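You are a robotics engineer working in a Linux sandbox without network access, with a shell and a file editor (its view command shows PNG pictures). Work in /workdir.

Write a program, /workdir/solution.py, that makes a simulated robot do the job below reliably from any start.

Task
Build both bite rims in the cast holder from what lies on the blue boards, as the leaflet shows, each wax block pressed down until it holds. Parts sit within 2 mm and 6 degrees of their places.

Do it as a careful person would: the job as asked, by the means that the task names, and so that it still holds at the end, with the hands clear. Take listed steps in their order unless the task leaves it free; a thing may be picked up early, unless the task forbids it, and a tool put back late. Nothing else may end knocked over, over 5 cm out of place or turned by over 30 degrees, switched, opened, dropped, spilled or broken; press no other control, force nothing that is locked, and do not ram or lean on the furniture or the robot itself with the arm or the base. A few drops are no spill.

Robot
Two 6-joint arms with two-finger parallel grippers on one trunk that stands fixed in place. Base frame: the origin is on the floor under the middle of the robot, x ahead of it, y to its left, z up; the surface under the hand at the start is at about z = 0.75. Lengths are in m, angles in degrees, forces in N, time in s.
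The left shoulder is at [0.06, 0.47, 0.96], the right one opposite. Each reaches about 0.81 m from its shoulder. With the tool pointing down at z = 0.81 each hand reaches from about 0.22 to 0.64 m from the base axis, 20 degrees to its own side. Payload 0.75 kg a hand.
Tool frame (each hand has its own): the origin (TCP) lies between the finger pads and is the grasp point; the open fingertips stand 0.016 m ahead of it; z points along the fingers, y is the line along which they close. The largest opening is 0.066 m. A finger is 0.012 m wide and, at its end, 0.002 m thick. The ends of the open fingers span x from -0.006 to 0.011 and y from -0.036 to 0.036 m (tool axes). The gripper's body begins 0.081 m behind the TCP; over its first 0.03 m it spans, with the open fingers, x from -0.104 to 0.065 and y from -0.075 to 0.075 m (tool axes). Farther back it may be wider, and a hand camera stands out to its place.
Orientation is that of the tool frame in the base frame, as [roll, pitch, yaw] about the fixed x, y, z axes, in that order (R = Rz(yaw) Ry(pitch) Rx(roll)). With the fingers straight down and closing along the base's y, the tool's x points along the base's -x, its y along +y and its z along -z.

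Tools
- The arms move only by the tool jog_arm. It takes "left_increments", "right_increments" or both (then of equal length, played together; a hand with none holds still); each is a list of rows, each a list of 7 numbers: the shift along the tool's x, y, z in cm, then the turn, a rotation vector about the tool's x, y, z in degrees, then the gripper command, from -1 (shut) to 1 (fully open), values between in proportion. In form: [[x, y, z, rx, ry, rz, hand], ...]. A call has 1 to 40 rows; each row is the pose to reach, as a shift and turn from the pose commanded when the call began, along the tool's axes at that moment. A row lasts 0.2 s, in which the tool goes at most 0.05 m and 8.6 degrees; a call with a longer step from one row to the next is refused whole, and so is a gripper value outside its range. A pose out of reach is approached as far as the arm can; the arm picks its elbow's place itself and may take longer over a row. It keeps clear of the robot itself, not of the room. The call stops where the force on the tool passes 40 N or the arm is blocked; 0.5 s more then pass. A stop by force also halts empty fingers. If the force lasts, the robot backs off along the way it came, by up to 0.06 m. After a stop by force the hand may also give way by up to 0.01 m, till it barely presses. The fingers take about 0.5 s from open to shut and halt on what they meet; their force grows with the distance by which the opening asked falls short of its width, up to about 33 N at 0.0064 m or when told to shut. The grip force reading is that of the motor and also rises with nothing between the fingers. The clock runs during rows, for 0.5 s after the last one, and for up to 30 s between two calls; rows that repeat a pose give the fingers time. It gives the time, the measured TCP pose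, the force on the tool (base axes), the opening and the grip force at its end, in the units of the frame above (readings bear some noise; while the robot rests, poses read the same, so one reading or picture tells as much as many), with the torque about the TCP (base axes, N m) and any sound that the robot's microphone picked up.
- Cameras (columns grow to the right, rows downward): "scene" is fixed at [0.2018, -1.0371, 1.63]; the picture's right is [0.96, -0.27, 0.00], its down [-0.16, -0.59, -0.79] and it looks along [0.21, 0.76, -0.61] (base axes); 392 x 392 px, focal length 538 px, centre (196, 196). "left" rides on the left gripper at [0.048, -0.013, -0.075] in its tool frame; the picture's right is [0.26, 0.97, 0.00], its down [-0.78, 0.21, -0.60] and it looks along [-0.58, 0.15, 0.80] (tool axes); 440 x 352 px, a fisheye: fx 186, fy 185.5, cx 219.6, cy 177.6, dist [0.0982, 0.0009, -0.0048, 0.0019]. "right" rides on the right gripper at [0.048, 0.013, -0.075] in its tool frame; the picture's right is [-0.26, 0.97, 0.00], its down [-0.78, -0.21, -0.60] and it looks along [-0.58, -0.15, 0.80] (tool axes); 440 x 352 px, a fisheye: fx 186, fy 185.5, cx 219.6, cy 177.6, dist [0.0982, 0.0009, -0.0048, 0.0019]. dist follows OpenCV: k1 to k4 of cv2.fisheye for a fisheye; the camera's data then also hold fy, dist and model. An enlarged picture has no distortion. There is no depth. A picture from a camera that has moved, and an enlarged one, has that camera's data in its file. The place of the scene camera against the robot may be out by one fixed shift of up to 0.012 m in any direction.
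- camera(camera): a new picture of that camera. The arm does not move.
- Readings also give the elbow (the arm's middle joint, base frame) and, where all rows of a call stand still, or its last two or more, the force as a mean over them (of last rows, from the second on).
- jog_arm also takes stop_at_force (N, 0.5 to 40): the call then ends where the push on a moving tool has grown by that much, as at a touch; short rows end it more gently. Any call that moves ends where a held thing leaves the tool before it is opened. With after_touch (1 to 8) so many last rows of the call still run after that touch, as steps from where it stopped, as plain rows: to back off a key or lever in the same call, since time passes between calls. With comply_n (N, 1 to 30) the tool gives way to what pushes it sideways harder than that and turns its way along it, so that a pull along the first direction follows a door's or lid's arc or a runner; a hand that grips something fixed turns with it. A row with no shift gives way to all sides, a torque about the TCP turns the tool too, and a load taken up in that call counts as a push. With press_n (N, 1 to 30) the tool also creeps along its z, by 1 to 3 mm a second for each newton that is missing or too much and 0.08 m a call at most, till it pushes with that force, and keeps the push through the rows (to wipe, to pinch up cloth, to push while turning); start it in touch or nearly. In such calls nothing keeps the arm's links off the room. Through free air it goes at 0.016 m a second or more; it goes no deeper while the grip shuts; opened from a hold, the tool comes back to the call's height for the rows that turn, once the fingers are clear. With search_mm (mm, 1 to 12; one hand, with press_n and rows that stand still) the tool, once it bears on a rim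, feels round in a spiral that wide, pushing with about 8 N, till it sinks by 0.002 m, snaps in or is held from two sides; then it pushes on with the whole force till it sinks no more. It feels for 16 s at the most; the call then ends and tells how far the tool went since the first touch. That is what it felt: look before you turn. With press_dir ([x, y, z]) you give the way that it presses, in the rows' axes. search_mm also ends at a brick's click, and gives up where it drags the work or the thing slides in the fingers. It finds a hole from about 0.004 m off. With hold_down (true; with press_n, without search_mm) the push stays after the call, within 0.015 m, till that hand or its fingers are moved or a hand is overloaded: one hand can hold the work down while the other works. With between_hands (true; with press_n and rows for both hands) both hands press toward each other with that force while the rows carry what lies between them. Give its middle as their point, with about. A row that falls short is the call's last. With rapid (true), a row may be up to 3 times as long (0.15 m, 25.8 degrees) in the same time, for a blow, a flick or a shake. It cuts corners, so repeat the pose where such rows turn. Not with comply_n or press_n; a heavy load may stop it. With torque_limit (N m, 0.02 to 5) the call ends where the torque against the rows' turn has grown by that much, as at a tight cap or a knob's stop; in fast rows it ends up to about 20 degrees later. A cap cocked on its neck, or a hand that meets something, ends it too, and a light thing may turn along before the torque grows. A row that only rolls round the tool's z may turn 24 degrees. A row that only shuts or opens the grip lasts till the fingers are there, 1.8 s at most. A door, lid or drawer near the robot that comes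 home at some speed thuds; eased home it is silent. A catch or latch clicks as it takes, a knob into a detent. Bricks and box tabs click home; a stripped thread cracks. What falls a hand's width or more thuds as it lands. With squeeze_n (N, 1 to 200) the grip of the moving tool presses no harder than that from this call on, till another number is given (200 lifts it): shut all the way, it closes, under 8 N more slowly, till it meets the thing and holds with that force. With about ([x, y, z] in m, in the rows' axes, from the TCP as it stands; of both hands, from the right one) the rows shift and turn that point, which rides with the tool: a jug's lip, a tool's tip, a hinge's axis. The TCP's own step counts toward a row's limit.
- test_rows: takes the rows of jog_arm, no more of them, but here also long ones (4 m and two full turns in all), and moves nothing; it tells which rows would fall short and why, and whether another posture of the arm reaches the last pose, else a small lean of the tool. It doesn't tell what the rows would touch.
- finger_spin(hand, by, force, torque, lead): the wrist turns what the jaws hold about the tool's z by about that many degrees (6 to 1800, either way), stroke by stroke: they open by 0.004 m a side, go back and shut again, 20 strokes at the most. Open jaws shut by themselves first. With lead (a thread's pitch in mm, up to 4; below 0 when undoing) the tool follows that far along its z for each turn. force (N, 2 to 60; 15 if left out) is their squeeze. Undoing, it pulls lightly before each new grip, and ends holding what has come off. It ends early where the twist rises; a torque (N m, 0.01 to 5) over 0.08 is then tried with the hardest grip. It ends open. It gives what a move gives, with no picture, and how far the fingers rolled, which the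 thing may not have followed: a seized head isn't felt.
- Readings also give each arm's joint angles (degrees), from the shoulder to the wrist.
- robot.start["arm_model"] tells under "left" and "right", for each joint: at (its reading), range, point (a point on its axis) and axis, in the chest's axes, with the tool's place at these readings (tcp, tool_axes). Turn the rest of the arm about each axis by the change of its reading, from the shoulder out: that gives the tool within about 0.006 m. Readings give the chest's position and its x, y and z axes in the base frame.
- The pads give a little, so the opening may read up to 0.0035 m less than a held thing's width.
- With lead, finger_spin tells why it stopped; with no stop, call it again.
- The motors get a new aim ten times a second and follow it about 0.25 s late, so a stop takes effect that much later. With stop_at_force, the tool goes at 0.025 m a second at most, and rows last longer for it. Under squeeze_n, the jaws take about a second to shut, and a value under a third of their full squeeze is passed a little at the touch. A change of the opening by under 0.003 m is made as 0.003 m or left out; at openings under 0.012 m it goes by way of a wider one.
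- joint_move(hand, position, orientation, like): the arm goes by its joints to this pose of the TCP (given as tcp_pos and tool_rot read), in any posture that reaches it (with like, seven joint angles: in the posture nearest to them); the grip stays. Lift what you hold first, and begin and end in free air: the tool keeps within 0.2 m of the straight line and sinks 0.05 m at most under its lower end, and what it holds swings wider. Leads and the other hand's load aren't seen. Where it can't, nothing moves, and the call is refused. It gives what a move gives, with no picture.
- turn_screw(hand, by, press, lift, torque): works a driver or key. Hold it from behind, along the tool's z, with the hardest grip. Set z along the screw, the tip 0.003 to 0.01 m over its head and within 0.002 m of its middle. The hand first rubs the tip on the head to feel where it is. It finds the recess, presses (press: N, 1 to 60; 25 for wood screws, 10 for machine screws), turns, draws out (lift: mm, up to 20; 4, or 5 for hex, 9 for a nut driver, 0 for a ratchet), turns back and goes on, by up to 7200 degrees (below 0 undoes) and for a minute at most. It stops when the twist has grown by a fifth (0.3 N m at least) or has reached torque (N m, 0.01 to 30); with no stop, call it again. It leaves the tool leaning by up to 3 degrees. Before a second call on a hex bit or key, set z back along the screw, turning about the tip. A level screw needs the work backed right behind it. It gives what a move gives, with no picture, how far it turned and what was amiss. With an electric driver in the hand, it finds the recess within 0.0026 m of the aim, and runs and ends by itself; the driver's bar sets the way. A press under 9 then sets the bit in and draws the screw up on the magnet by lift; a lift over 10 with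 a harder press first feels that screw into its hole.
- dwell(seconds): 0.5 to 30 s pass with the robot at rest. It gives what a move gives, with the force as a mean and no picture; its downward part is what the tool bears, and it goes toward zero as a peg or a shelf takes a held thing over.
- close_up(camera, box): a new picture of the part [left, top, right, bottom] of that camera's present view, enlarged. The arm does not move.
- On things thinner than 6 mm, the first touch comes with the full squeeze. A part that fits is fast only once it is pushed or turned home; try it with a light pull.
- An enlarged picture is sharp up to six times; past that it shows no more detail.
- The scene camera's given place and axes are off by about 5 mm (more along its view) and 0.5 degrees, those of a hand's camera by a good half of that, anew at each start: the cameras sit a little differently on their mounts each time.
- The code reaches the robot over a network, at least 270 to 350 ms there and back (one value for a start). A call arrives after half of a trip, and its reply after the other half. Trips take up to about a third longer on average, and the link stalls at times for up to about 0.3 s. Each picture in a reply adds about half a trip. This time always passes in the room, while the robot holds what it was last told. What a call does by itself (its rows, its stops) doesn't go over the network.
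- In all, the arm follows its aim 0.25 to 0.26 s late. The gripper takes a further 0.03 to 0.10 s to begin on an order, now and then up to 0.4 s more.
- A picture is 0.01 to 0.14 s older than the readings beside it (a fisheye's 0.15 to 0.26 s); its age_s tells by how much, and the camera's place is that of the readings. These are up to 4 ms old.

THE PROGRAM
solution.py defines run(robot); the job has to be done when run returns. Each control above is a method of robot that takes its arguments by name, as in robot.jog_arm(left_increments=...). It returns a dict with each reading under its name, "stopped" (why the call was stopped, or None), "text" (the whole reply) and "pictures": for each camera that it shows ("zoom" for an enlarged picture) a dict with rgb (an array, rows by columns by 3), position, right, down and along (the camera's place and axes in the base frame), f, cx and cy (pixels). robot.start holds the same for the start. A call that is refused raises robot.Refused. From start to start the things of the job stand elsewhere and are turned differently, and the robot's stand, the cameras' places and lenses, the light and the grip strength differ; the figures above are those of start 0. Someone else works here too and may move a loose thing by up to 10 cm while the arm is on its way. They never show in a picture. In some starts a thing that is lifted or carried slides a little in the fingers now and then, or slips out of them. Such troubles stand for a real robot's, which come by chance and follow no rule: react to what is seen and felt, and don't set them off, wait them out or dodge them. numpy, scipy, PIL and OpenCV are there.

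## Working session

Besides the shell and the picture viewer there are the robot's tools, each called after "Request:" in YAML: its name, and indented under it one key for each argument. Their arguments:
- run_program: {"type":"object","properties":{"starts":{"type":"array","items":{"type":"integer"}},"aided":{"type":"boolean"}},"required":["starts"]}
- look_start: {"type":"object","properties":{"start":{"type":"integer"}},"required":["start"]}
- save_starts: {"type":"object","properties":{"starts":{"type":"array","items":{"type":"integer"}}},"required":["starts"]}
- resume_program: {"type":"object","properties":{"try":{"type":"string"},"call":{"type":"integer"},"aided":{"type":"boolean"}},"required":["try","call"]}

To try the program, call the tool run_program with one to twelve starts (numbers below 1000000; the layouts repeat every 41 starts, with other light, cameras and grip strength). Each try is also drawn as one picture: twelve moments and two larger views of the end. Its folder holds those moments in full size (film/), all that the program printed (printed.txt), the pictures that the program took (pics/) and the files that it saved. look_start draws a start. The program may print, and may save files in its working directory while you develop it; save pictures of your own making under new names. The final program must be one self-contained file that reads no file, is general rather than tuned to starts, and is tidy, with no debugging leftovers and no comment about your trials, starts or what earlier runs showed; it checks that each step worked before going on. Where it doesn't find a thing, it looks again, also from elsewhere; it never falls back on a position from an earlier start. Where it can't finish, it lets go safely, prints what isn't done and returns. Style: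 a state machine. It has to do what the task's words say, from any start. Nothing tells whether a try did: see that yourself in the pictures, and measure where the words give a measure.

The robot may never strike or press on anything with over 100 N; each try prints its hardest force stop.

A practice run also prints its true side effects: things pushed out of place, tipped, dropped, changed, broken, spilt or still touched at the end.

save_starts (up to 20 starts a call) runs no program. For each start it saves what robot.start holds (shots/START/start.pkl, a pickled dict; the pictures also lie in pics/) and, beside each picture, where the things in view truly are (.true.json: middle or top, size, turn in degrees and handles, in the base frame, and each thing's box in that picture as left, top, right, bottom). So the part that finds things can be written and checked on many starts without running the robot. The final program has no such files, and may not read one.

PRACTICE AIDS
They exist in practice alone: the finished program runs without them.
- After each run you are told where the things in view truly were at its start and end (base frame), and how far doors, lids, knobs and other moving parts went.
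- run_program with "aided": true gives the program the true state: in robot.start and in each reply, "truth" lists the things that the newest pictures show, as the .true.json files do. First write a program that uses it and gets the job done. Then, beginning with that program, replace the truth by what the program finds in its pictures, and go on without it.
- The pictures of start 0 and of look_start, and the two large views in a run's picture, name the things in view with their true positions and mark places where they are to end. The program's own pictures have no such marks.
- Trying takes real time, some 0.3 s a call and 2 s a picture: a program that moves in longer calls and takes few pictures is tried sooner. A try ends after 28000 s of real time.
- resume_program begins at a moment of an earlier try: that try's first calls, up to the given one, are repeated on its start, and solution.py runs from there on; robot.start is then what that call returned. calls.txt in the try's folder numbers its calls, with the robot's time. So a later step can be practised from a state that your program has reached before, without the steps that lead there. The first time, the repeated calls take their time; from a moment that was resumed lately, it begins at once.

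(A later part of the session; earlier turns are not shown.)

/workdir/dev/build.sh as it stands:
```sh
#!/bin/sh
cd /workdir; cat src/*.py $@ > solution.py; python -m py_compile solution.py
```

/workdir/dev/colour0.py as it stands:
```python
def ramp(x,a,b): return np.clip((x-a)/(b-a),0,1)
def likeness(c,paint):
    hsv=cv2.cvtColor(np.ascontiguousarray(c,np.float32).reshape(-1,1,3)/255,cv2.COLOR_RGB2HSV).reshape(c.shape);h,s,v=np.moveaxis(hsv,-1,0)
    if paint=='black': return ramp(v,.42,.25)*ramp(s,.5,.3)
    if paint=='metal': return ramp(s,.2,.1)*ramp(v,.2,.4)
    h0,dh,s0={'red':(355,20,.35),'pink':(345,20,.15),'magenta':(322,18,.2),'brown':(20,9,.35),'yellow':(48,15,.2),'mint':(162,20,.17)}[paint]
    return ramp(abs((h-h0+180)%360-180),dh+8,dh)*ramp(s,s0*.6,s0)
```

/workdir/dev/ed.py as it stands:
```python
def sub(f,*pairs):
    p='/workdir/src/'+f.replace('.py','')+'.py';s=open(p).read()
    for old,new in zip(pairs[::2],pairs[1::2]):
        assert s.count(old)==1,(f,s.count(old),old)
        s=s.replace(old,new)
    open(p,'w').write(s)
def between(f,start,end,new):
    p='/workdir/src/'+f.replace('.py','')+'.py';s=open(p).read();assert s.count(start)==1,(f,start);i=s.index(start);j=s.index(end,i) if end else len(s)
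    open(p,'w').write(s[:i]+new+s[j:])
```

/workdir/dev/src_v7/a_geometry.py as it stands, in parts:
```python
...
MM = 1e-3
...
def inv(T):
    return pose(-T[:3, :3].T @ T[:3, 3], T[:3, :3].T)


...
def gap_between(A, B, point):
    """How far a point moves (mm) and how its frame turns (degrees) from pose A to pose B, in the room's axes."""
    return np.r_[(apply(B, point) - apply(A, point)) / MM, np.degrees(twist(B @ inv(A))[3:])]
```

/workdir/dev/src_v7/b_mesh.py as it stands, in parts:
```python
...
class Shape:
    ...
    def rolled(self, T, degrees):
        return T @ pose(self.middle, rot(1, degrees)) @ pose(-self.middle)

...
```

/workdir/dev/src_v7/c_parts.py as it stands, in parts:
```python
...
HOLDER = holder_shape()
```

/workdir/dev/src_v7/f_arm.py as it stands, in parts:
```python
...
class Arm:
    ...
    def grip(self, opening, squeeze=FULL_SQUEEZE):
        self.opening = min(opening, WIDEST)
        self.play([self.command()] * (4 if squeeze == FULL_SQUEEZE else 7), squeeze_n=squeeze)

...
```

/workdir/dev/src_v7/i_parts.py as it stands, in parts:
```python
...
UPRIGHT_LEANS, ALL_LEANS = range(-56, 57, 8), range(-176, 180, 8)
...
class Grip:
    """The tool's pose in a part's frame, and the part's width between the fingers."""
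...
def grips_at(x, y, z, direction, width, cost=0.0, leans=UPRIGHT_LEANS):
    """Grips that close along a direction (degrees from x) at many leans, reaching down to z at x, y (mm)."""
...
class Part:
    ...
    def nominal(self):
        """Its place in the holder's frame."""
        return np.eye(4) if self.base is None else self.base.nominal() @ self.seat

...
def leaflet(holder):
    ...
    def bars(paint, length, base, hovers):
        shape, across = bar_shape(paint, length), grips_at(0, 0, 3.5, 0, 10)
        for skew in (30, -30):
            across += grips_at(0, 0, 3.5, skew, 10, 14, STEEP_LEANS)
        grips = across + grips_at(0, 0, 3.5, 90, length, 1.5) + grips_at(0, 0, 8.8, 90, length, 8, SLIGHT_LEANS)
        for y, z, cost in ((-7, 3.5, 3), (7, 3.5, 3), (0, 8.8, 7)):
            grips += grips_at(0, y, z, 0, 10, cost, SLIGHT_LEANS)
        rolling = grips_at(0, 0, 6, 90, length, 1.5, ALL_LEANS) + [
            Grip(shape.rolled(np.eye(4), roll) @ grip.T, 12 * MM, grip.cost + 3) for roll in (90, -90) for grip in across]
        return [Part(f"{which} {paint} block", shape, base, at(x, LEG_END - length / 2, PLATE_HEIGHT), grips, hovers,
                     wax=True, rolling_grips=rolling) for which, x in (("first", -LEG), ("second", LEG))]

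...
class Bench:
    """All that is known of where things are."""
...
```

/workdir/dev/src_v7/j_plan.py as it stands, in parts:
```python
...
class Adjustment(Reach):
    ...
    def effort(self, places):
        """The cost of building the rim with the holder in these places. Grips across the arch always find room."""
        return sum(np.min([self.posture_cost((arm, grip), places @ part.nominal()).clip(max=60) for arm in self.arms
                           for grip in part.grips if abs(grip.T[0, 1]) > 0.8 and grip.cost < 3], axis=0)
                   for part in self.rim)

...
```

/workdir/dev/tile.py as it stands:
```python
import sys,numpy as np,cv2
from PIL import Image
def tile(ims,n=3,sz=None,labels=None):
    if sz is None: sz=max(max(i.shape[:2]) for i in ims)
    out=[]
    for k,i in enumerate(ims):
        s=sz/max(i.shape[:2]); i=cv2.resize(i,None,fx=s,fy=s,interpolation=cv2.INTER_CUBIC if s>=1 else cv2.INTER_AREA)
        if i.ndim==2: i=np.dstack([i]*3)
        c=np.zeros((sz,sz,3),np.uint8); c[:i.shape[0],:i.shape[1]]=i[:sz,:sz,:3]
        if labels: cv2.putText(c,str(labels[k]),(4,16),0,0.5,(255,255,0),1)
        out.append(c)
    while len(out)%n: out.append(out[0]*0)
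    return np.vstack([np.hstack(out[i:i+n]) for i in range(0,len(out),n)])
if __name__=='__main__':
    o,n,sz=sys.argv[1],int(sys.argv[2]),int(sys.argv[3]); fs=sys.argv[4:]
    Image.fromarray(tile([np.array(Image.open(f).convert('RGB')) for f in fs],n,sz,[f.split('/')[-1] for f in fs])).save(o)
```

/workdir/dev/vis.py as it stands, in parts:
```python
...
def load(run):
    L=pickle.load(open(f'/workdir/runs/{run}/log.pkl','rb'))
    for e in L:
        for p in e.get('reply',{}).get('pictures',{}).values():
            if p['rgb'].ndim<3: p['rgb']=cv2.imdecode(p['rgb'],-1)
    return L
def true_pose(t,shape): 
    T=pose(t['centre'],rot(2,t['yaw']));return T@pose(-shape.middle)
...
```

```bash
cd /workdir; cat src/k_job.py; cat dev/hook.py
```

```text
# ------------------------------------------------------------------ the job

HOLDER_VIEWS = ((0.21, 0, 0), (0.19, -70, 15), (0.21, -140, -12), (0.2, 140, 15), (0.19, 70, -18))
SURVEY = ((0.59, 0.08), (0.43, 0.08), (0.27, 0.08), (0.27, 0.28), (0.43, 0.28), (0.59, 0.28),
          (0.59, 0.48), (0.43, 0.48), (0.27, 0.48))
PATIENCE = 10


class Job:
    """The state machine. Each state is a method that returns the next one, or raises a Setback."""

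    def __init__(self, robot):
        self.robot = robot
        self.arms = [Arm(robot, side) for side in ("left", "right")]
        self.bench = Bench()
        self.arm, self.part, self.grip, self.held = self.arms[0], None, None, None
        self.stage, self.restage = None, False
        self.pulls, self.pulled = collections.Counter(), False
        self.setbacks, self.trouble, self.upset = collections.Counter(), None, False

    def run(self):
        state = self.prepare
        while state:
            try:
                state = state()
            except (Setback, self.robot.Refused) as trouble:
                print(f"Setback in {state.__name__}: {trouble}")
                self.setbacks[self.part] += 1
                self.trouble = trouble
                state = self.recover if self.setbacks[self.part] <= PATIENCE + 3 else None
        missing = [part.name for part in self.bench.parts if part.offset is None]
        print("Not done: " + ", ".join(missing) if missing else "Both bite rims are built.")

    # -- steps that several states share

    def weary(self):
        return self.setbacks[self.part] > PATIENCE

    def use(self, arm):
        if arm is not self.arm:
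            self.arm.park()
        self.arm = arm

    def route(self):
        return Route(self.arms, self.bench, self.part)

    def hold(self):
        return self.arm, Grip(inv(self.held), self.grip.width, self.grip.cost)

    def carry_over(self, T, height):
        """Carries the held part to a height (mm) above a pose."""
        load = apply(self.held, self.part.shape.corners)
        self.arm.travel(shifted(T @ inv(self.held), height * MM * UP), load, self.bench.floor.headroom)

    def views(self, target, choices, outmost=None):
        """Brings the camera to each of these views of the target that the arm can take."""
        self.arm.opening = WIDEST
        for choice in choices:
            T = self.arm.view(target, outmost or self.bench.outmost(target), *choice)
            if T is not None:
                self.arm.travel(T)
                yield

    def nearest_arm(self, point):
        return min(self.arms, key=lambda arm: np.linalg.norm(arm.shoulder[:3, 3] - point))

    def feel(self):
        """Brings the pose of the held part up to date."""
        if self.held is not None:
            self.bench.move(self.part, self.arm.tool() @ self.held)

    def look_at_lying(self, any_stance=True):
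        self.bench.observe(self.arm, self.part, self.bench.lying(self.part, any_stance), ROUGH, False)

    def look_at_held(self, widths, at_holder=False, turns=(0,)):
        """Finds the part in the fingers, which may have turned or shifted it but seldom tilt it far.

        A straight block lies flat against the pads, so it cannot swivel between them."""
        self.feel()
        part, tool = self.part, self.arm.tool()
        pinch, poses, swivel = apply(tool, TIP - 4 * MM * UP), [rot(2, turn) for turn in turns], 4
        if part.shape.straight:
            poses, swivel = [squaring(part.T, tool[:3, 1])], 0.2
        poses = [turned(part.T, R, pinch) for R in poses]
        priors = [Prior(T, pinch, [1.5, 1.5, 0.9], [part.wobble, part.wobble, swivel], askew=part.askew) for T in poses]
        priors.append(Prior(poses[0], pinch, 3, [8, 8, 2 * swivel], 0.12 if part.shape.straight else 0.05, askew=True))
        self.bench.observe(self.arm, part, priors, widths, at_holder)
        self.held = inv(self.arm.tool()) @ part.T

    def bring(self, T, height, tolerance=None):
        """Moves the held part straight to a height (mm) above a pose."""
        goal = shifted(T @ inv(self.held), height * MM * UP)
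        self.arm.slide(goal)
        if tolerance:
            self.arm.settle(goal, apply(self.held, self.part.shape.middle), tolerance)
        self.feel()

    def let_go(self):
        self.feel()
        self.held = None
        self.arm.grip(self.grip.width + 9 * MM)
        self.arm.slide(shifted(self.arm.tool(), 0.045 * UP))

    # -- states: getting to know the bench

    def prepare(self):
        for arm in self.arms:
            arm.sync()
            arm.park()
        return self.calibrate

    def calibrate(self):
        sightings, centre = [], np.array([0.47, (0.03, 0.2, -0.15)[self.setbacks[None] % 3], TABLE])
        for arm in self.arms:
            self.use(arm)
            for view in HOLDER_VIEWS:
                for _ in self.views(centre, [view]):
                    sighting = sight_holder(arm, HOLDER, centre)
                    if sighting:
                        sightings.append(sighting)
                        centre = np.r_[(sighting.picture.T @ sighting.holder)[:2, 3], TABLE]
            if sum(sighting.arm is arm for sighting in sightings) < 2:
                raise Setback(f"the {arm.side} camera has not found the holder")
        calibrate(self.arms, sightings)
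        for sighting in sightings:
            sight_fingers(sighting)
        holder, misfits = calibrate(self.arms, sightings)
        if misfits.max() > 12:
            raise Setback("the views of the holder disagree")
        self.bench.holder.T = self.bench.home = holder
        self.bench.free_depth = max(SURELY_FREE, holder[0, 3] + 0.12)
        return self.survey

    def survey(self):
        """Looks over the whole bench for the parts whose places are not known."""
        bench, finds = self.bench, []
        shapes = list(dict.fromkeys(part.shape for part in bench.parts if part.T is None))
        spin = (0, 60, -60)[self.setbacks[self.part] % 3]
        for arm in sorted(self.arms, key=lambda arm: arm is not self.arm):
            self.use(arm)
            for x, y in SURVEY:
                centre = np.array([x, arm.sign * y, TABLE])
                for _ in self.views(centre, [(0.26, spin)], bench.outmost(bench.holder.middle())):
                    finds += bench.scan(arm, centre, shapes)
        bench.assign(finds)
        bench.floor.account_for(bench.holder)
        return self.choose

    def search(self):
        """Looks for the present part around the place where it was last."""
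        bench, part = self.bench, self.part
        centre = np.r_[part.middle()[:2], TABLE]
        over_holder = np.linalg.norm(centre - bench.holder.T[:3, 3]) < 0.1
        bench.letdowns.append(part.middle())
        part.T = None
        self.use(self.nearest_arm(centre))
        for _ in self.views(centre, ((0.24, 0), (0.26, 90), (0.26, -90))):
            heights = (TABLE, TABLE + 0.027) if over_holder else (TABLE,)
            bench.assign(bench.scan(self.arm, centre, [part.shape], heights), choosy=True)
            if part.T is not None:
                return self.choose
        return self.survey

    def review(self):
        """Finds the holder anew and sees whether what was built in each pocket is still in its place.

        Where someone else has put the holder is its new home."""
        bench, centre = self.bench, self.bench.holder.T[:3, 3]
        self.use(self.nearest_arm(centre))
        for _ in self.views(centre, HOLDER_VIEWS):
            sighting = sight_holder(self.arm, bench.assembly(), centre, [bench.holder.T])
            if sighting:
                found = levelled(sighting.picture.T @ sighting.holder, TABLE)
                break
        else:
            raise Setback("the holder cannot be found")
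        if not self.pulled:
            bench.home = found @ inv(bench.holder.T) @ bench.home
        bench.move(bench.holder, found)
        for part in [part for part in bench.built() if not part.wax and all(top.wax for top in bench.riders(part))]:
            if not any(self.still_seated(part) for _ in self.views(part.middle(), HOLDER_VIEWS)):
                bench.unfix(part)
        self.upset = self.pulled = False
        return self.choose if len(bench.built()) < len(bench.parts) else self.finish

    def still_seated(self, part):
        try:
            self.bench.observe(self.arm, part, self.bench.seated(part), ROUGH, True)
        except Setback:
            return False
        return self.bench.in_place(part)

    # -- states: putting one part on

    def choose(self):
        self.arm.snapped, self.grip, self.restage = False, None, False
        if self.weary():
            return self.finish
        self.part = next((part for part in self.bench.parts if part.offset is None), None)
        if self.upset or self.part is None:
            return self.review
        if self.part.T is None:
            raise Setback(f"the {self.part.name} has not been found")
        if self.part.stagings > PATIENCE + self.setbacks[self.part] // 2:
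            raise Setback(f"no good hold on the {self.part.name} is found")
        return self.adjust if self.part.base is self.bench.holder else self.approach

    def adjust(self):
        """Draws the holder a little nearer by an empty pocket's wall, if the arms can hardly build the next rim."""
        bench, holder, cast = self.bench, self.bench.holder, self.part
        plan = self.pulls[cast] < 6 and Adjustment(self.arms, bench, cast).best(10 + 4 * self.pulls[cast])
        if not plan:
            return self.approach
        arm, self.grip, place = plan
        pull, self.upset = place @ inv(holder.T), True
        self.use(arm)
        arm.opening = self.grip.width + 14 * MM
        arm.travel(shifted(holder.T @ self.grip.T, 0.025 * UP))
        bench.observe(arm, holder, [Prior(holder.T, holder.middle(), [3, 3, 1], [0.2, 0.2, 2])], ROUGH, False)
        arm.slide(holder.T @ self.grip.T)
        arm.settle(holder.T @ self.grip.T, tolerance=1.2)
        arm.press(TIP, [3])
        arm.grip(0)
        self.pulls[cast] += 1
        self.pulled = True
        arm.drag(pull @ arm.tool())
        bench.move(holder, place)
        self.let_go()
        return self.review

    def approach(self):
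        """Brings the open hand over the part, choosing the hold anew until the closer look agrees with it."""
        part = self.part
        for attempt in range(6):
            arm, self.grip = self.route().best_hold((self.arm, self.grip), 2 + 2 * attempt)
            above = shifted(part.T @ self.grip.T, 0.05 * UP)
            if attempt and arm is self.arm and steps_between(arm.tool(), above, 0.02, 15) == 1:
                return self.grasp
            self.use(arm)
            arm.opening = min(self.grip.width + 14 * MM, WIDEST)
            arm.travel(above)
            self.look_at_lying()
        raise Setback(f"the views of the {part.name} disagree")

    def grasp(self):
        arm, part, grip = self.arm, self.part, self.grip
        arm.opening = min(grip.width + 14 * MM, WIDEST)
        arm.slide(shifted(part.T @ grip.T, 0.018 * UP))
        self.look_at_lying(any_stance=False)
        goal = part.T @ grip.T
        arm.settle(shifted(goal, 0.018 * UP), tolerance=2)
        arm.slide(goal)
        if gap_between(goal, arm.tool(), TIP)[2] > 6 or arm.settle(goal, tolerance=1) > 3:
            raise Setback(f"the fingers do not get down around the {part.name}")
        arm.grip(0, part.squeeze)
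        if not -4 * MM < arm.width - grip.width < 3.5 * MM:
            raise Lost(f"the fingers have not closed on the {part.name}")
        if part.shape.straight and arm.width < 12 * MM and (arm.width > 10 * MM) != (grip.width > 11 * MM):
            part.T, = self.bench.other_stances(part)
        self.held = inv(arm.tool()) @ part.T
        arm.slide(shifted(arm.tool(), 0.03 * UP))
        self.look_at_held(ROUGH, turns=(0, 7, -7))
        return self.carry

    def carry(self):
        part, route = self.part, self.route()
        self.stage = route.best_stage(self.hold(), self.restage)
        if self.stage is not None:
            return self.set_down
        self.held = part.twins(self.held)[route.seat_costs([self.hold()]).argmin()]
        self.carry_over(self.bench.place_of(part), 40)
        return self.align

    def set_down(self):
        """Sets the part down on a free spot, to take it again from there."""
        part, stage = self.part, self.stage
        part.stagings += 1
        part.suspicion |= toppled(part.T)
        part.mishaps[self.arm, self.grip] += not part.askew
        self.carry_over(stage, 15)
        with contextlib.suppress(Lost):
            self.look_at_held(ROUGH)
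        self.bring(stage, 4, 2)
        self.bring(stage, -1)
        self.let_go()
        self.look_at_lying()
        return self.choose

    def align(self):
        """Brings the part over its place, lower and lower, judging it against its base in the same picture."""
        part, bench, planned = self.part, self.bench, self.held
        self.look_at_held(ROUGH, at_holder=True)
        for height in part.hovers:
            last = height == part.hovers[-1]
            for attempt in range(5):
                if steps_between(planned, self.held, 4 * MM, 7) > 1:
                    raise Setback(f"the {part.name} has slid in the fingers")
                self.bring(bench.place_of(part), height, 0.7 if last else 0.9)
                if self.arm.snapped:
                    return self.press
                self.look_at_held(FINE, at_holder=True)
                across, _, angle = bench.miss(part)
                if across < (0.6 if last else 1) + 0.15 * attempt and angle < 2 + 0.3 * attempt:
                    break
            else:
                raise Setback(f"the {part.name} cannot be brought over its place")
        return self.touch if part.wax else self.lower

    def lower(self):
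        arm, part = self.arm, self.part
        self.bring(self.bench.place_of(part), 0)
        arm.press(apply(self.held, part.shape.middle), [4])
        self.feel()
        if self.bench.miss(part)[1] > 2.5:
            raise Setback(f"the {part.name} does not go down")
        return self.release

    def touch(self):
        """Sets the block on its place and takes a last look. If it strays on the way down, aims off by as much."""
        part, bench, aside = self.part, self.bench, np.zeros(3)
        for attempt in range(5):
            self.bring(shifted(bench.place_of(part), aside), 0.5)
            self.look_at_held(FINE, at_holder=True)
            across, _, angle = bench.miss(part)
            if self.arm.snapped or across < 1.1 + 0.15 * attempt and angle < 2.5 + 0.3 * attempt:
                return self.press
            aside[:2] += 0.5 * (apply(bench.place_of(part), part.shape.middle) - part.middle())[:2]
            self.bring(bench.place_of(part), part.hovers[-1], 0.7)
        raise Setback(f"the {part.name} strays from its place")

    def press(self):
        """Presses the block until it snaps on. One that will not may be upside down."""
        arm, part = self.arm, self.part
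        arm.press(apply(self.held, part.shape.middle), [6, 10, 14, 19, 24, 29])
        if arm.snapped:
            return self.release
        self.restage, part.suspicion = True, part.suspicion + 1
        if part.suspicion > 1:
            self.held, part.suspicion = part.shape.rolled(self.held, 180), 0
        raise Setback(f"the {part.name} does not take hold")

    def release(self):
        """Lets go and sees how the part sits."""
        part, bench = self.part, self.bench
        self.let_go()
        bench.observe(self.arm, part, bench.seated(part), FINE, True)
        if not bench.in_place(part, 1.6 if part.wax else 1):
            raise Setback(f"the {part.name} is not in its place")
        bench.fix(part)
        return self.choose

    # -- states: setbacks and the end

    def recover(self):
        """Gets the hand clear, and takes the job up again from what there is to see."""
        arm, part = self.arm, self.part
        self.upset |= isinstance(self.trouble, Upset) or arm.snapped
        self.feel()
        if arm.snapped and part.offset is None:
            self.bench.fix(part)
        elif self.grip:
            part.mishaps[arm, self.grip] += not isinstance(self.trouble, Lost)
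        holding = self.held is not None and not arm.snapped and arm.width > self.grip.width - 5 * MM
        lost = isinstance(self.trouble, Lost) or self.held is not None
        if not holding:
            if self.held is not None:
                part.fell, part.suspicion = True, 1
            self.held = None
            if arm.opening == 0:
                arm.grip(self.grip.width + 9 * MM)
        arm.slide(shifted(arm.tool(), np.clip(CRUISE - apply(arm.tool(), TIP)[2], 0.01, 0.06) * UP))
        arm.sync()
        if holding:
            self.feel()
            self.restage |= self.upset or self.weary() or self.setbacks[part] % 2 == 0
            return self.carry
        if self.weary():
            return self.finish
        if self.bench.holder.T is None:
            return self.calibrate
        if part and part.offset is None and (lost or part.T is None):
            return self.survey if part.T is None else self.search
        return self.choose

    def finish(self):
        self.arm.park()


def run(robot):
    Job(robot).run()

# ---- development only
import pickle as _pk, time as _tm, traceback as _tb
np.set_printoptions(precision=1,suppress=True,linewidth=200,sign=' ',floatmode='fixed')
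LOG=[];TRUTH={'clock':0};NOTES=[];_T0=_tm.time();FITS=[];FINDS=[];MIS=[]
TRUENAME={'mint cast':'mint upper jaw cast','yellow cast':'yellow lower jaw cast','curved block':'curved wax block','cast holder':'twin cast holder'}
class Recorder:
    def __init__(s,robot):
        s._r=robot;s.start=robot.start;s.Refused=robot.Refused;LOG.append(dict(call='start',reply=robot.start));TRUTH['last']=robot.start.get('truth')
    def __getattr__(s,name):
        def f(**kw):
            if _tm.time()-_T0>3600: raise RuntimeError('dev time limit')
            e=dict(call=name,kw=kw,cpu=_tm.process_time(),real=_tm.time());LOG.append(e)
            try: r=getattr(s._r,name)(**kw)
            except s.Refused as x: e['refused']=str(x);raise
            e['reply']=r;TRUTH['last']=r.get('truth') or TRUTH.get('last');TRUTH['clock']=r.get('clock',TRUTH['clock'])
            for l in r.get('text','').splitlines():
                if any(k in l.lower() for k in('sound','click','thud','heard','stopped')): say('   !!',l)
            return r
        return f
_out=open('trace.txt','w')
def say(*a): print('%4d %4d'%(len(LOG)-1,TRUTH['clock']),*a,file=_out,flush=True)
def truth_of(part):
    n=TRUENAME.get(part.name) or ('straight %s wax block'%part.name.split()[1] if part.shape.straight else part.name)
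    c=[t for t in TRUTH.get('last') or [] if t['name']==n]
    return min(c,key=lambda t:np.linalg.norm(np.array(t['centre'])-apply(part.T,part.shape.middle))) if c else None
MID={}
def versus(part):
    if part.T is None: return ''
    mid=apply(part.T,MID.setdefault(part.name,part.shape.middle))
    t=truth_of(part)
    if not t: return 'at%s yaw%5.1f tilt %.1f'%(part.middle()*1e3,yaw_of(part.T),tilt_of(part.T))
    m=180 if part.shape.straight else 360
    return 'err%s yaw%5.1f tilt %.1f/%.1f'%((mid-t['centre'])*1e3,(yaw_of(part.T)-t['yaw']+m/2)%m-m/2,tilt_of(part.T),t['tilt'])
def _wrap(cls,name,after,fail=None):
    f=getattr(cls,name)
    def g(s,*a,**k):
        n=len(LOG)
        try: r=f(s,*a,**k)
        except Setback as x:
            if fail: fail(s,None,0,*a,**k)
            if not getattr(x,'said',0): say('  XX',name,x);x.said=1
            raise
        after(s,r,len(LOG)-n,*a,**k);return r
    g.__name__=name;setattr(cls,name,g)
def _miss(b,p): return min((gap_between(np.eye(4),inv(b.place_of(p))@T,p.shape.middle) for T in p.twins(p.T)),key=lambda g:abs(g[3:]).sum())
_wrap(Bench,'track',lambda s,r,n,arm,pic,part,prior,*a:FITS.append((prior,r)))
def _obs(b,r,n,arm,part,priors,widths,at_holder):
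    most=max(f[1][part].seen for f in FITS)+MM;best=max(FITS,key=lambda f:f[1][part].merit-f[0].handicap-ramp(f[1][part].seen/most,0.5,0))
    j=JOB[0]
    say('    obs',' '.join(('*' if f is best else '')+'%d'%(100*f[1][part].merit) for f in FITS),'s',[int(100*best[1][t].score) for t in dict.fromkeys((part,part.base,b.holder)) if t in best[1]],'A' if part.askew else '',versus(part),*(('miss',_miss(b,part),'H',versus(b.holder)[:20]) if at_holder else ()),*(('held',gap_between(np.eye(4),inv(arm.tool())@part.T@j.grip.T,TIP)) if j.held is not None and not at_holder else ()))
    A=(b.holder,*b.parts);NOTES.append(dict(n=len(LOG)-1,part=A.index(part)-1,T=[None if p.T is None else p.T.copy() for p in A],built=[p.offset is not None or p is b.holder for p in A],offsets=[p.offset for p in A],side=arm.side,errors=arm.errors.copy(),held=j.held,at_holder=at_holder,priors=[vars(p) for p in priors]))
    FITS.clear()
_wrap(Bench,'observe',_obs,_obs)
_wrap(Bench,'scan',lambda s,r,n,*a:FINDS.extend(r))
_wrap(Arm,'settle',lambda s,r,n,T,point=TIP,*a,**k:n and say('    settle',n,'calls',gap_between(T,s.tool(),point)))
_wrap(Arm,'grip',lambda s,r,n,o,*a:say('    grip %.1f -> %.1f'%(o*1e3,s.width*1e3)))
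_wrap(Arm,'press',lambda s,r,n,*a,**k:say('    press',n-1,[e['reply'].get(s.side+'_mean force') for e in LOG[-n:]][-2:][0]))
_wrap(Route,'best_hold',lambda s,r,n,present,l:r!=present and say('  hold',s.part.name,r[0].side,'w %.0f'%(r[1].width*1e3),'lean %.0f'%np.degrees(np.arcsin(-(s.part.T@r[1].T)[2,0])),'q',r[0].joints(s.part.T@r[1].T),'cost %.1f+%.1f'%(s.costs([r],s.part.T,12*MM)[0],s.from_hold[s.holds.index(r)])))
_wrap(Route,'best_stage',lambda s,r,n,*a,**k:r is not None and say('  stage',apply(r,s.part.shape.middle)*1e3,'%.0f %.0f'%(yaw_of(r),tilt_of(r))))
_cal=calibrate
def calibrate(*a):
    r=_cal(*a);MIS[:]=r[1];return r
_wrap(Job,'calibrate',lambda s,r,n:say('calibrated',np.array(MIS),versus(s.bench.holder)))
def _sv(s,r,n):
    for p in s.bench.parts: say('  found',p.name,versus(p),' '.join('%.2f@%d,%d'%(v,*apply(T,p.shape.middle)[:2]*1e3) for v,sh,T in FINDS if sh is p.shape))
    FINDS.clear();_pk.dump((s.bench.floor.votes/s.bench.floor.weight).astype('f2'),open('floor.pkl','wb'))
_wrap(Job,'survey',_sv)
def _adj(s,r,n,*a):
    say('  adjust effort %.0f'%s.effort(s.part.T),r and (r[0].side,apply(r[1].T,TIP)*1e3,'lean %.0f'%np.degrees(np.arcsin(r[1].T[2,0])),'to',gap_between(s.bench.home,r[2],np.zeros(3)),'effort %.0f obs %.0f'%(s.effort(r[2]),s.obstruction(r[2]))),'now',gap_between(s.bench.home,s.part.T,np.zeros(3)),versus(s.part))
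_wrap(Adjustment,'best',_adj)
for _n in('adjust','choose','approach','grasp','align','lower','touch','press','carry'): _wrap(Job,_n,lambda *a:0)
for _n in('search','recover','set_down','release','review'): _wrap(Job,_n,lambda s,r,n,*a,_n=_n:say('done',_n,s.part and s.part.name,s.part.middle()*1e3 if s.part and s.part.T is not None else None))
JOB=[]
def run(robot):
    try: JOB.append(Job(Recorder(robot)));JOB[0].run()
    except Exception: _tb.print_exc()
    finally:
        for e in LOG:
            for p in e.get('reply',{}).get('pictures',{}).values(): p['rgb']=cv2.imencode('.png',np.asarray(p['rgb']))[1]
        _pk.dump(LOG,open('log.pkl','wb'));_pk.dump(NOTES,open('notes.pkl','wb'));print('calls',len(LOG),'cpu %.0f'%_tm.process_time())
```

```bash
cd /workdir; cat dev/final.py; ls runs | tail -30; grep -n "adjust\|review\|release" runs/024_start61/trace.txt | cut -c1-220; ls runs/024_start61
```

```text
from vis import *
def one(run):
    L=pickle.load(open(f'/workdir/runs/{run}/log.pkl','rb'));b=Bench();seen={}
    last=max(i for i,e in enumerate(L) if e['call']=='jog_arm' and e['kw'].get('squeeze_n'))
    for e in L[last+1:]:
        tr=e.get('reply',{}).get('truth') or []
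        for nm in {t['name'] for t in tr}:
            c=[t for t in tr if t['name']==nm]
            if len(c)>=len(seen.get(nm,[])): seen[nm]=c
    out=[]
    for p in (b.holder,*b.parts):
        nm=TRUENAME.get(p.name) or ('straight %s wax block'%p.name.split()[1] if p.shape.straight else p.name)
        c=[true_pose(t,p.shape) for t in seen.get(nm,[])]
        if not c: out.append('   ?   ');continue
        if p is b.holder: p.T=c[0];continue
        p.T=min(c,key=lambda T:np.linalg.norm((T-b.holder.T@p.nominal())[:3,3]));s=''
        for ref in (p.base.T@p.seat,b.holder.T@p.nominal())[:1 if p.base is b.holder else 2]:
            g=min((gap_between(np.eye(4),inv(ref)@T,p.shape.middle) for T in p.twins(p.T)),key=lambda g:abs(g[3:]).sum())
            s+='%.1f/%d '%(np.linalg.norm(g[:2]),round(abs(g[5])))
        out.append(s)
    print(run[4:].ljust(8),'| '.join(out))
for f in sorted(sum((glob.glob(f'/workdir/runs/{a}_start*/log.pkl') for a in sys.argv[1:]),[])): one(f.split('/')[-2])
020_start60
020_start82
020_start88
021_start20
021_start21
021_start22
021_start23
021_start24
021_start25
021_start26
021_start27
021_start28
021_start29
021_start30
023_start27
023_start28
024_start47
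024_start55
024_start61
024_start62
024_start66
024_start68
024_start69
024_start71
024_start83
024_start86
024_start91
025_start27
025_start9
026_start27
11: 107  216   adjust effort 9 None now [ 0.0  0.0  0.0  0.0  0.0  0.0] err[ 0.1  1.9  0.0] yaw  0.3 tilt 0.0/0.0
23: 129  268 done release mint cast [ 488.1    8.7  773.7]
39: 158  338 done release upper baseplate [ 488.1    6.7  782.5]
56: 191  411 done release curved block [485.5  -3.0 793.7]
85: 239  520 done release first red block [ 473.0   27.8  793.4]
113: 287  662 done release second red block [ 511.3   18.6  792.8]
114: 287  662   adjust effort 69 ('right', array([ 13.4,  14.6,  15.4]), 'lean 40', 'to', array([-40.0,  -0.0,   0.0,   0.0,   0.0,  -6.0]), 'effort 7 obs 0') now [ 0.5  0.5 -0.1 -0.1  0.0  0.1] err[ 0.7  2.3 -0.1] yaw  
122: 307  720 done review yellow cast [ 471.7 -218.3  776.5]
123: 307  720   adjust effort 21 None now [-23.3 -14.3  -0.2   0.0   0.2  -6.2] err[ 0.8  2.5 -0.2] yaw  0.1 tilt 0.2/0.0
134: 323  763   adjust effort 20 None now [-23.3 -14.3   0.0   0.0   0.0  -6.2] err[ 0.8  2.5  0.0] yaw  0.1 tilt 0.0/0.0
147: 348  814 done release yellow cast [551.5 -33.8 778.8]
162: 378  893 done release lower baseplate [551.9 -31.5 783.0]
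186: 420 1021 done release first pink block [536.1 -17.1 793.2]
203: 445 1076 done release second pink block [572.2 -30.3 794.0]
209: 459 1116 done review None None
calls.txt
film
film.png
floor.pkl
log.pkl
notes.pkl
pics
printed.txt
solution.py
trace.txt
```

```bash
cd /workdir/dev; cat vis.py | head -40; cat > castpos.py <<'E'
from vis import *
run=sys.argv[1]
L=pickle.load(open(f'/workdir/runs/{run}/log.pkl','rb'));b=Bench();prev=None
for i,e in enumerate(L):
    tr={t['name']:t for t in e.get('reply',{}).get('truth') or []}
    if 'twin cast holder' in tr: H=true_pose(tr['twin cast holder'],HOLDER);hh=tr['twin cast holder']
    if 'mint upper jaw cast' in tr and i>120:
        m=tr['mint upper jaw cast'];T=true_pose(m,b.parts[0].shape)
        g=gap_between(np.eye(4),inv(H@b.parts[0].nominal())@T,b.parts[0].shape.middle)
        s=(str(np.round(g,1)),m['centre'],m['yaw'],hh['centre'],hh['yaw'])
        if s!=prev: print(i,*s)
        prev=s
E
OMP_NUM_THREADS=1 python castpos.py 024_start61; sed -n 114,125p ../runs/024_start61/trace.txt | cut -c1-250; tail -8 ../runs/024_start61/trace.txt | cut -c1-250
```

```text
import sys,pickle,time,glob,os; sys.path.insert(0,'/workdir/dev')
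from PIL import Image
from tile import tile
for f in sorted(glob.glob('/workdir/src/*.py')): exec(compile(open(f).read(),f,'exec'))
if 'likeness' not in globals(): exec(open('/workdir/dev/colour0.py').read())
np.set_printoptions(precision=2,suppress=True,linewidth=200)
def u8(rgb,g=.8): return np.clip(255*(np.maximum(rgb,0)/255)**g,0,255).astype('u1')
def draw(pic,bodies,S=1,crop=None,text=None):
    im=cv2.resize(u8(pic.rgb),None,fx=S,fy=S,interpolation=cv2.INTER_CUBIC)
    tri=np.concatenate([apply(b.T,b.shape.triangles) for b in bodies]);U=[]
    for b in bodies:
        o=Outline(b,tri,[pic])
        if len(o.index)<4: continue
        o.scan([pic],1*MM);sure=o.misses(.3*MM)[1];uv=(pic.project(o.points)+.5)*S-.5
        if not b.fixed: U.append(uv)
        for p,s in zip(uv,sure): cv2.circle(im,tuple((p*16).astype(int)),int(10*S**.7),(0,255,0) if s>.5 else (255,255,0) if b.fixed else (255,0,255),-1,cv2.LINE_AA,4)
    if crop and U:
        U=np.concatenate(U);c=(U.min(0)+U.max(0))/2;h=max(np.ptp(U,axis=0).max()*.6,30);im=cv2.getRectSubPix(im,(int(2*h),int(2*h)),tuple(map(float,c)))
    return im
def show(ims,n=4,sz=440,labels=None,out='/workdir/view/a.png'): Image.fromarray(tile(ims,n,sz,labels)).save(out)
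def load(run):
    L=pickle.load(open(f'/workdir/runs/{run}/log.pkl','rb'))
    for e in L:
        for p in e.get('reply',{}).get('pictures',{}).values():
            if p['rgb'].ndim<3: p['rgb']=cv2.imdecode(p['rgb'],-1)
    return L
def true_pose(t,shape): 
    T=pose(t['centre'],rot(2,t['yaw']));return T@pose(-shape.middle)
class Rb:
    def __init__(s,L): s.start=L[0]['reply']
def replay(L):
    """yields (entry, arm) with the arm's readings up to date"""
    arms={s:Arm(Rb(L),s) for s in('left','right')}
    for e in L[1:]:
        if 'reply' not in e: continue
        if 'left_tcp_pos' in e['reply']:
            for a in arms.values(): a.read(e['reply'])
        yield e,arms
S11=[0,1,2,3,4,5,7,8,10,12,14,16]
SHAPES={'mint upper jaw cast':cast_shape('mint',False),'yellow lower jaw cast':cast_shape('yellow',True),'upper baseplate':baseplate_shape('magenta',True),'lower baseplate':baseplate_shape('brown',False),'curved wax block':curved_shape(),'straight red wax block':bar_shape('red',24),'straight pink wax block':bar_shape('pink',29.2)}
121 [-0.6  0.1  5.7  0.   0.   0. ] [0.488, 0.007, 0.779] -15.0 [0.532, -0.005, 0.758] -15.0
122 [0.4 0.4 5.7 0.  0.  0. ] [0.489, 0.007, 0.779] -15.0 [0.532, -0.005, 0.758] -15.0
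123 [0.4 0.4 6.7 0.  0.  0. ] [0.489, 0.007, 0.78] -15.0 [0.532, -0.005, 0.758] -15.0
124 [ 0.6 -0.6  1.7  0.   0.   0. ] [0.489, 0.006, 0.775] -15.0 [0.532, -0.005, 0.758] -15.0
125 [0.4 0.4 0.7 0.  0.  0. ] [0.489, 0.007, 0.774] -15.0 [0.532, -0.005, 0.758] -15.0
127 [ 0.4  0.4 -0.3  0.   0.   0. ] [0.489, 0.007, 0.773] -15.0 [0.532, -0.005, 0.758] -15.0
179 [ 0.4  0.4 -0.3  0.   0.   1. ] [0.489, 0.007, 0.773] -14.0 [0.532, -0.005, 0.758] -15.0
187 [ 0.4  0.4 -0.3  0.   0.   0. ] [0.489, 0.007, 0.773] -15.0 [0.532, -0.005, 0.758] -15.0
279 [ 0.1  1.3 -0.3  0.   0.   0. ] [0.489, 0.008, 0.773] -15.0 [0.532, -0.005, 0.758] -15.0
291 [ 0.4  0.4 -0.3  0.   0.   0. ] [0.489, 0.007, 0.773] -15.0 [0.532, -0.005, 0.758] -15.0
292 [-0.7  1.7 -0.3  0.   0.   0. ] [0.467, -0.002, 0.773] -21.0 [0.509, -0.02, 0.758] -21.0
293 [ 0.3  2.  -0.3  0.   0.   0. ] [0.467, -0.002, 0.773] -21.0 [0.508, -0.02, 0.758] -21.0
 287  662   adjust effort 69 ('right', array([ 13.4,  14.6,  15.4]), 'lean 40', 'to', array([-40.0,  -0.0,   0.0,   0.0,   0.0,  -6.0]), 'effort 7 obs 0') now [ 0.5  0.5 -0.1 -0.1  0.0  0.1] err[ 0.7  2.3 -0.1] yaw  0.4 tilt 0.1/0.0
 289  667     obs *66 s [73]  err[ 0.6  2.1  0.1] yaw  0.3 tilt 0.2/0.0
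 291  672     grip 0.0 -> 3.0
 293  678     grip 11.7 -> 12.2
 300  696     obs *61 61 62 s [69, 58, 72]  err[ 0.3  1.9  0.7] yaw  0.6 tilt 0.4/0.0 miss [ 1.0  1.7  0.8 -0.2 -0.2  1.0] H err[ 0.8  2.5 -0.1] 
 302  702     obs *64 64 64 s [71, 58, 73]  err[ 0.3  2.3  0.8] yaw  0.5 tilt 0.5/0.0 miss [ 1.2  1.7  0.7 -0.1 -0.5  1.2] H err[ 0.7  2.9 -0.1] 
 304  707     obs *63 63 63 s [70, 45, 63]  err[ 0.4  1.9  0.8] yaw  0.8 tilt 0.4/0.0 miss [ 0.6  2.0  0.3 -0.2  0.4  0.9] H err[ 0.7  2.1  0.4] 
 307  720     obs *64 63 63 s [70, 70, 76]  err[ 0.4  1.9  0.5] yaw  0.7 tilt 0.3/0.0 miss [ 0.6  0.5  0.3 -0.0 -0.4  0.7] H err[ 0.8  2.5 -0.2] 
 307  720 done review yellow cast [ 471.7 -218.3  776.5]
 307  720   adjust effort 21 None now [-23.3 -14.3  -0.2   0.0   0.2  -6.2] err[ 0.8  2.5 -0.2] yaw  0.1 tilt 0.2/0.0
 307  720   hold yellow cast right w 58 lean -24 q [ 35.4  55.8  56.8 -10.1  90.7 -18.5] cost 0.9+7.4
 309  730     obs *78 68 s [79]  err[ 1.5  2.3  1.3] yaw -0.2 tilt 0.0/0.0
 445 1076     obs *60 61 60 s [65, 62, 75]  err[ 0.3  2.7  1.1] yaw  0.4 tilt 0.3/0.0 miss [-0.2 -0.3  0.1  0.0  0.0 -0.2] H err[ 0.9  2.3  0.9] 
 445 1076 done release second pink block [572.2 -30.3 794.0]
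 450 1084     obs *61 61 61 s [68, 60, 72]  err[ 0.5  1.8  0.9] yaw  0.4 tilt 0.5/0.0 miss [ 0.9  1.6  0.8 -0.2 -0.4  1.0] H err[ 1.0  2.3 -0.1] 
 452 1090     obs *64 64 64 s [71, 56, 71]  err[ 0.2  2.0  0.7] yaw  0.4 tilt 0.5/0.0 miss [ 1.2  1.6  0.7 -0.1 -0.5  1.2] H err[ 0.7  2.6 -0.2] 
 454 1096     obs *63 63 63 s [71, 44, 65]  err[ 0.2  2.0  1.2] yaw  0.8 tilt 0.4/0.0 miss [ 0.8  1.6  0.4 -0.2  0.3  1.4] H err[ 0.5  2.3  0.7] 
 457 1109     obs *62 62 62 s [69, 69, 75]  err[ 0.4  1.9  0.4] yaw  0.7 tilt 0.3/0.0 miss [ 0.6  0.5  0.4  0.0 -0.4  0.7] H err[ 0.8  2.6 -0.4] 
 459 1116     obs *55 55 55 s [63, 63, 72]  err[ 0.1  2.7  0.8] yaw -0.1 tilt 0.5/0.0 miss [-0.5 -0.7  0.3  0.1 -0.4  0.3] H err[ 0.8  2.4  0.3] 
 459 1116 done review None None
```

```bash
cd /workdir/dev; sed -i 's/^for f in sorted(sum\(.*\): one(f.split(.\/.)\[-2\])/for f in sorted(sum\1:\n    try: one(f.split("\/")[-2])\n    except Exception as x: print(f.split("\/")[-2],"??",x)/' final.py; tail -4 final.py; OMP_NUM_THREADS=1 python final.py 024; grep -c "adjust effort.*lean" ../runs/024_*/trace.txt
```

```text
    print(run[4:].ljust(8),'| '.join(out))
for f in sorted(sum((glob.glob(f'/workdir/runs/{a}_start*/log.pkl') for a in sys.argv[1:]),[])):
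    try: one(f.split("/")[-2])
    except Exception as x: print(f.split("/")[-2],"??",x)
start47  0.4/0 | 0.9/1 1.3/1 | 0.5/1 1.5/0 | 0.6/0 0.4/1 | 1.0/1 0.6/0 | 0.6/1 | 0.3/1 0.7/0 | 0.6/0 0.3/0 | 1.2/0 1.4/0 
start55  0.8/1 | 0.9/0 1.7/1 | 0.6/0 1.0/1 | 0.9/2 1.8/1 | 0.7/1 1.0/0 | 0.3/0 | 0.6/1 0.9/1 | 0.1/0 0.8/1 | 0.9/0 0.5/1 
start61  2.0/0 | 0.8/0 1.9/0 | 0.2/1 2.0/1 | 0.5/0 1.4/0 | 0.5/0 2.0/0 | 0.1/0 | 0.9/1 0.9/1 | 0.7/0 1.8/1 | 0.1/1 0.6/0 
start62  0.6/0 | 0.6/0 1.1/0 | 0.5/1 0.8/1 | 0.4/3 1.3/3 | 0.4/1 0.9/1 | 0.4/1 | 1.3/0 1.3/1 | 0.6/0 1.2/1 | 0.2/1 1.1/0 
start66  0.1/1 | 0.5/0 0.3/1 | 0.8/1 1.0/0 | 0.7/0 0.4/1 | 1.1/1 0.6/0 | 1.3/0 | 0.1/1 1.3/1 | 0.6/1 0.8/2 | 0.5/1 0.7/0 
024_start68 ?? max() iterable argument is empty
start69  0.2/1 | 1.3/1 1.1/2 | 0.7/1 1.0/1 | 0.8/0 1.2/2 | 0.1/2 0.7/0 | 0.4/1 | 0.9/1 1.2/2 | 0.1/1 0.8/1 | 0.2/2 2.0/0 
start71  0.4/0 | 0.7/0 0.6/0 | 0.5/1 1.0/1 | 0.6/0 1.2/0 | 0.5/0 0.9/0 | 1.0/0 | 1.3/0 1.5/0 | 0.9/2 0.6/2 | 0.3/1 1.3/1 
start83  1.5/0 | 1.0/1 1.3/1 | 0.6/1 1.4/2 | 0.6/0 1.0/1 | 0.7/2 0.3/1 | 1.2/0 | 0.3/1 1.0/1 | 0.8/1 0.5/0 | 0.5/1 1.2/0 
start86  1.3/0 | 0.6/0 0.8/0 | 1.0/1 1.7/1 | 0.1/0 0.8/0 | 0.9/1 1.6/1 | 0.8/0 | 0.1/1 0.7/1 | 0.7/1 1.0/0 | 0.4/1 0.8/0 
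start91  1.3/0 | 0.8/2 0.6/2 | 0.5/0 1.1/2 | 0.7/1 1.0/1 | 0.0/2 1.5/0 | 0.6/0 | 0.1/0 0.6/0 | 0.3/0 0.5/0 | 0.4/1 0.9/1 
../runs/024_start47/trace.txt:1
../runs/024_start55/trace.txt:1
../runs/024_start61/trace.txt:1
../runs/024_start62/trace.txt:1
../runs/024_start66/trace.txt:1
../runs/024_start68/trace.txt:1
../runs/024_start69/trace.txt:3
../runs/024_start71/trace.txt:2
../runs/024_start83/trace.txt:1
../runs/024_start86/trace.txt:1
../runs/024_start91/trace.txt:2
```

```bash
cd /workdir/dev; cat > /tmp/e.py <<'E'
import sys; sys.path.insert(0,'/workdir/dev')
from ed import *
sub('i_parts','''        rolling = grips_at(0, 0, 6, 90, length, 1.5, ALL_LEANS) + [
            Grip(shape.rolled(np.eye(4), roll) @ grip.T, 12 * MM, grip.cost + 3) for roll in (90, -90) for grip in across]
''','''        rolling = grips_at(0, 0, 6, 90, length, 1.5, ALL_LEANS)
        for roll in (90, -90):
            rolling += [Grip(shape.rolled(np.eye(4), roll) @ grip.T, 12 * MM, grip.cost + 3) for grip in across]
''')
E
python /tmp/e.py; cd ..; sh dev/build.sh; python dev/lint.py | grep -v "unused local"; cd dev; for r in 83 86 91; do echo $r; OMP_NUM_THREADS=1 python castpos.py 024_start$r | tail -8; grep "adjust effort.*lean" ../runs/024_start$r/trace.txt | cut -c1-200; done; cd ..; sh dev/build.sh dev/hook.py
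```

```text
unused globals {'run'}
unused methods/attrs set()
long lines [] lines 1976
83
168 [-0.2  1.5 -0.3  0.   0.   0. ] [0.542, -0.038, 0.773] 137.0 [0.51, -0.006, 0.758] 137.0
224 [ 0.5  0.7 -0.3  0.   0.   0. ] [0.542, -0.037, 0.773] 137.0 [0.51, -0.006, 0.758] 137.0
259 [-0.2  1.5 -0.3  0.   0.   0. ] [0.542, -0.038, 0.773] 137.0 [0.51, -0.006, 0.758] 137.0
265 [ 0.5  0.7 -0.3  0.   0.   0. ] [0.542, -0.037, 0.773] 137.0 [0.51, -0.006, 0.758] 137.0
311 [ 0.5  0.7 -0.3  0.   0.   1. ] [0.542, -0.037, 0.773] 138.0 [0.51, -0.006, 0.758] 137.0
314 [-0.2  1.5 -0.3  0.   0.  -1. ] [0.542, -0.038, 0.773] 136.0 [0.51, -0.006, 0.758] 137.0
315 [ 0.5  0.7 -0.3  0.   0.   0. ] [0.542, -0.037, 0.773] 137.0 [0.51, -0.006, 0.758] 137.0
345 [-0.2  1.5 -0.3  0.   0.   0. ] [0.542, -0.038, 0.773] 137.0 [0.51, -0.006, 0.758] 137.0
 107  203   adjust effort 30 ('right', array([-13.4,  12.3,  14.3]), 'lean -24', 'to', array([-17.3, -10.0,   0.0,   0.0,   0.0, -12.0]), 'effort 12 obs 0') now [ 0.0  0.0  0.0  0.0  0.0  0.0] err[-2.
86
187 [-0.  -0.3 -0.3  0.   0.   0. ] [0.501, -0.087, 0.773] 1.0 [0.546, -0.086, 0.758] 1.0
223 [-0.  -0.3 -0.3  0.   0.   1. ] [0.501, -0.087, 0.773] 2.0 [0.546, -0.086, 0.758] 1.0
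229 [-0.  -0.3  0.7  0.   0.   1. ] [0.501, -0.087, 0.774] 2.0 [0.546, -0.086, 0.758] 1.0
230 [-1.  -0.3 -0.3  0.   0.   0. ] [0.5, -0.087, 0.773] 1.0 [0.546, -0.086, 0.758] 1.0
257 [-1.  -0.3 -0.3  0.   0.  -1. ] [0.5, -0.087, 0.773] 0.0 [0.546, -0.086, 0.758] 1.0
260 [-0.  -0.3 -0.3  0.   0.   0. ] [0.501, -0.087, 0.773] 1.0 [0.546, -0.086, 0.758] 1.0
319 [ 0.6  0.2 -0.3  0.   0.  -1. ] [0.487, -0.094, 0.773] -15.0 [0.53, -0.105, 0.758] -14.0
320 [ 1.3 -0.  -0.3  0.   0.   0. ] [0.48, -0.097, 0.773] -20.0 [0.521, -0.112, 0.758] -20.0
 313  751   adjust effort 186 ('right', array([ 46.1, -30.4,  14.3]), 'lean 24', 'to', array([-34.6, -20.0,   0.0,   0.0,   0.0, -18.0]), 'effort 2 obs 0') now [ 0.2  0.6 -0.0 -0.0 -0.0  0.3] err[-0.5
91
203 [-0.5  0.1 -0.3  0.   0.   0. ] [0.546, 0.053, 0.773] 161.0 [0.503, 0.068, 0.758] 161.0
211 [-0.5  0.1 -0.3  0.   0.  -1. ] [0.546, 0.053, 0.773] 160.0 [0.503, 0.068, 0.758] 161.0
218 [-0.5  0.1  0.7  0.   0.  -1. ] [0.546, 0.053, 0.774] 160.0 [0.503, 0.068, 0.758] 161.0
219 [-0.5  0.1 -0.3  0.   0.  -1. ] [0.546, 0.053, 0.773] 160.0 [0.503, 0.068, 0.758] 161.0
220 [-0.5  0.1 -0.3  0.   0.   0. ] [0.546, 0.053, 0.773] 161.0 [0.503, 0.068, 0.758] 161.0
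221 [ 0.4  0.4 -0.3  0.   0.   0. ] [0.545, 0.053, 0.773] 161.0 [0.503, 0.068, 0.758] 161.0
261 [-0.5  0.1 -0.3  0.   0.   0. ] [0.546, 0.053, 0.773] 161.0 [0.503, 0.068, 0.758] 161.0
285 [-0.9  1.  -0.3  0.   0.   0. ] [0.546, 0.052, 0.773] 161.0 [0.503, 0.068, 0.758] 161.0
 104  202   adjust effort 65 ('left', array([-46.2,  31.6,  14.9]), 'lean 32', 'to', array([-34.6,  20.0,   0.0,   0.0,   0.0,  18.0]), 'effort 10 obs 0') now [ 0.0  0.0  0.0  0.0  0.0  0.0] err[-0.9 
 116  240   adjust effort 64 ('left', array([-46.1,  31.6,  14.3]), 'lean -24', 'to', array([-34.6, -20.0,   0.0,   0.0,   0.0, -18.0]), 'effort 16 obs 0') now [-19.9  17.3   0.0   0.0   0.0   5.2] er
```

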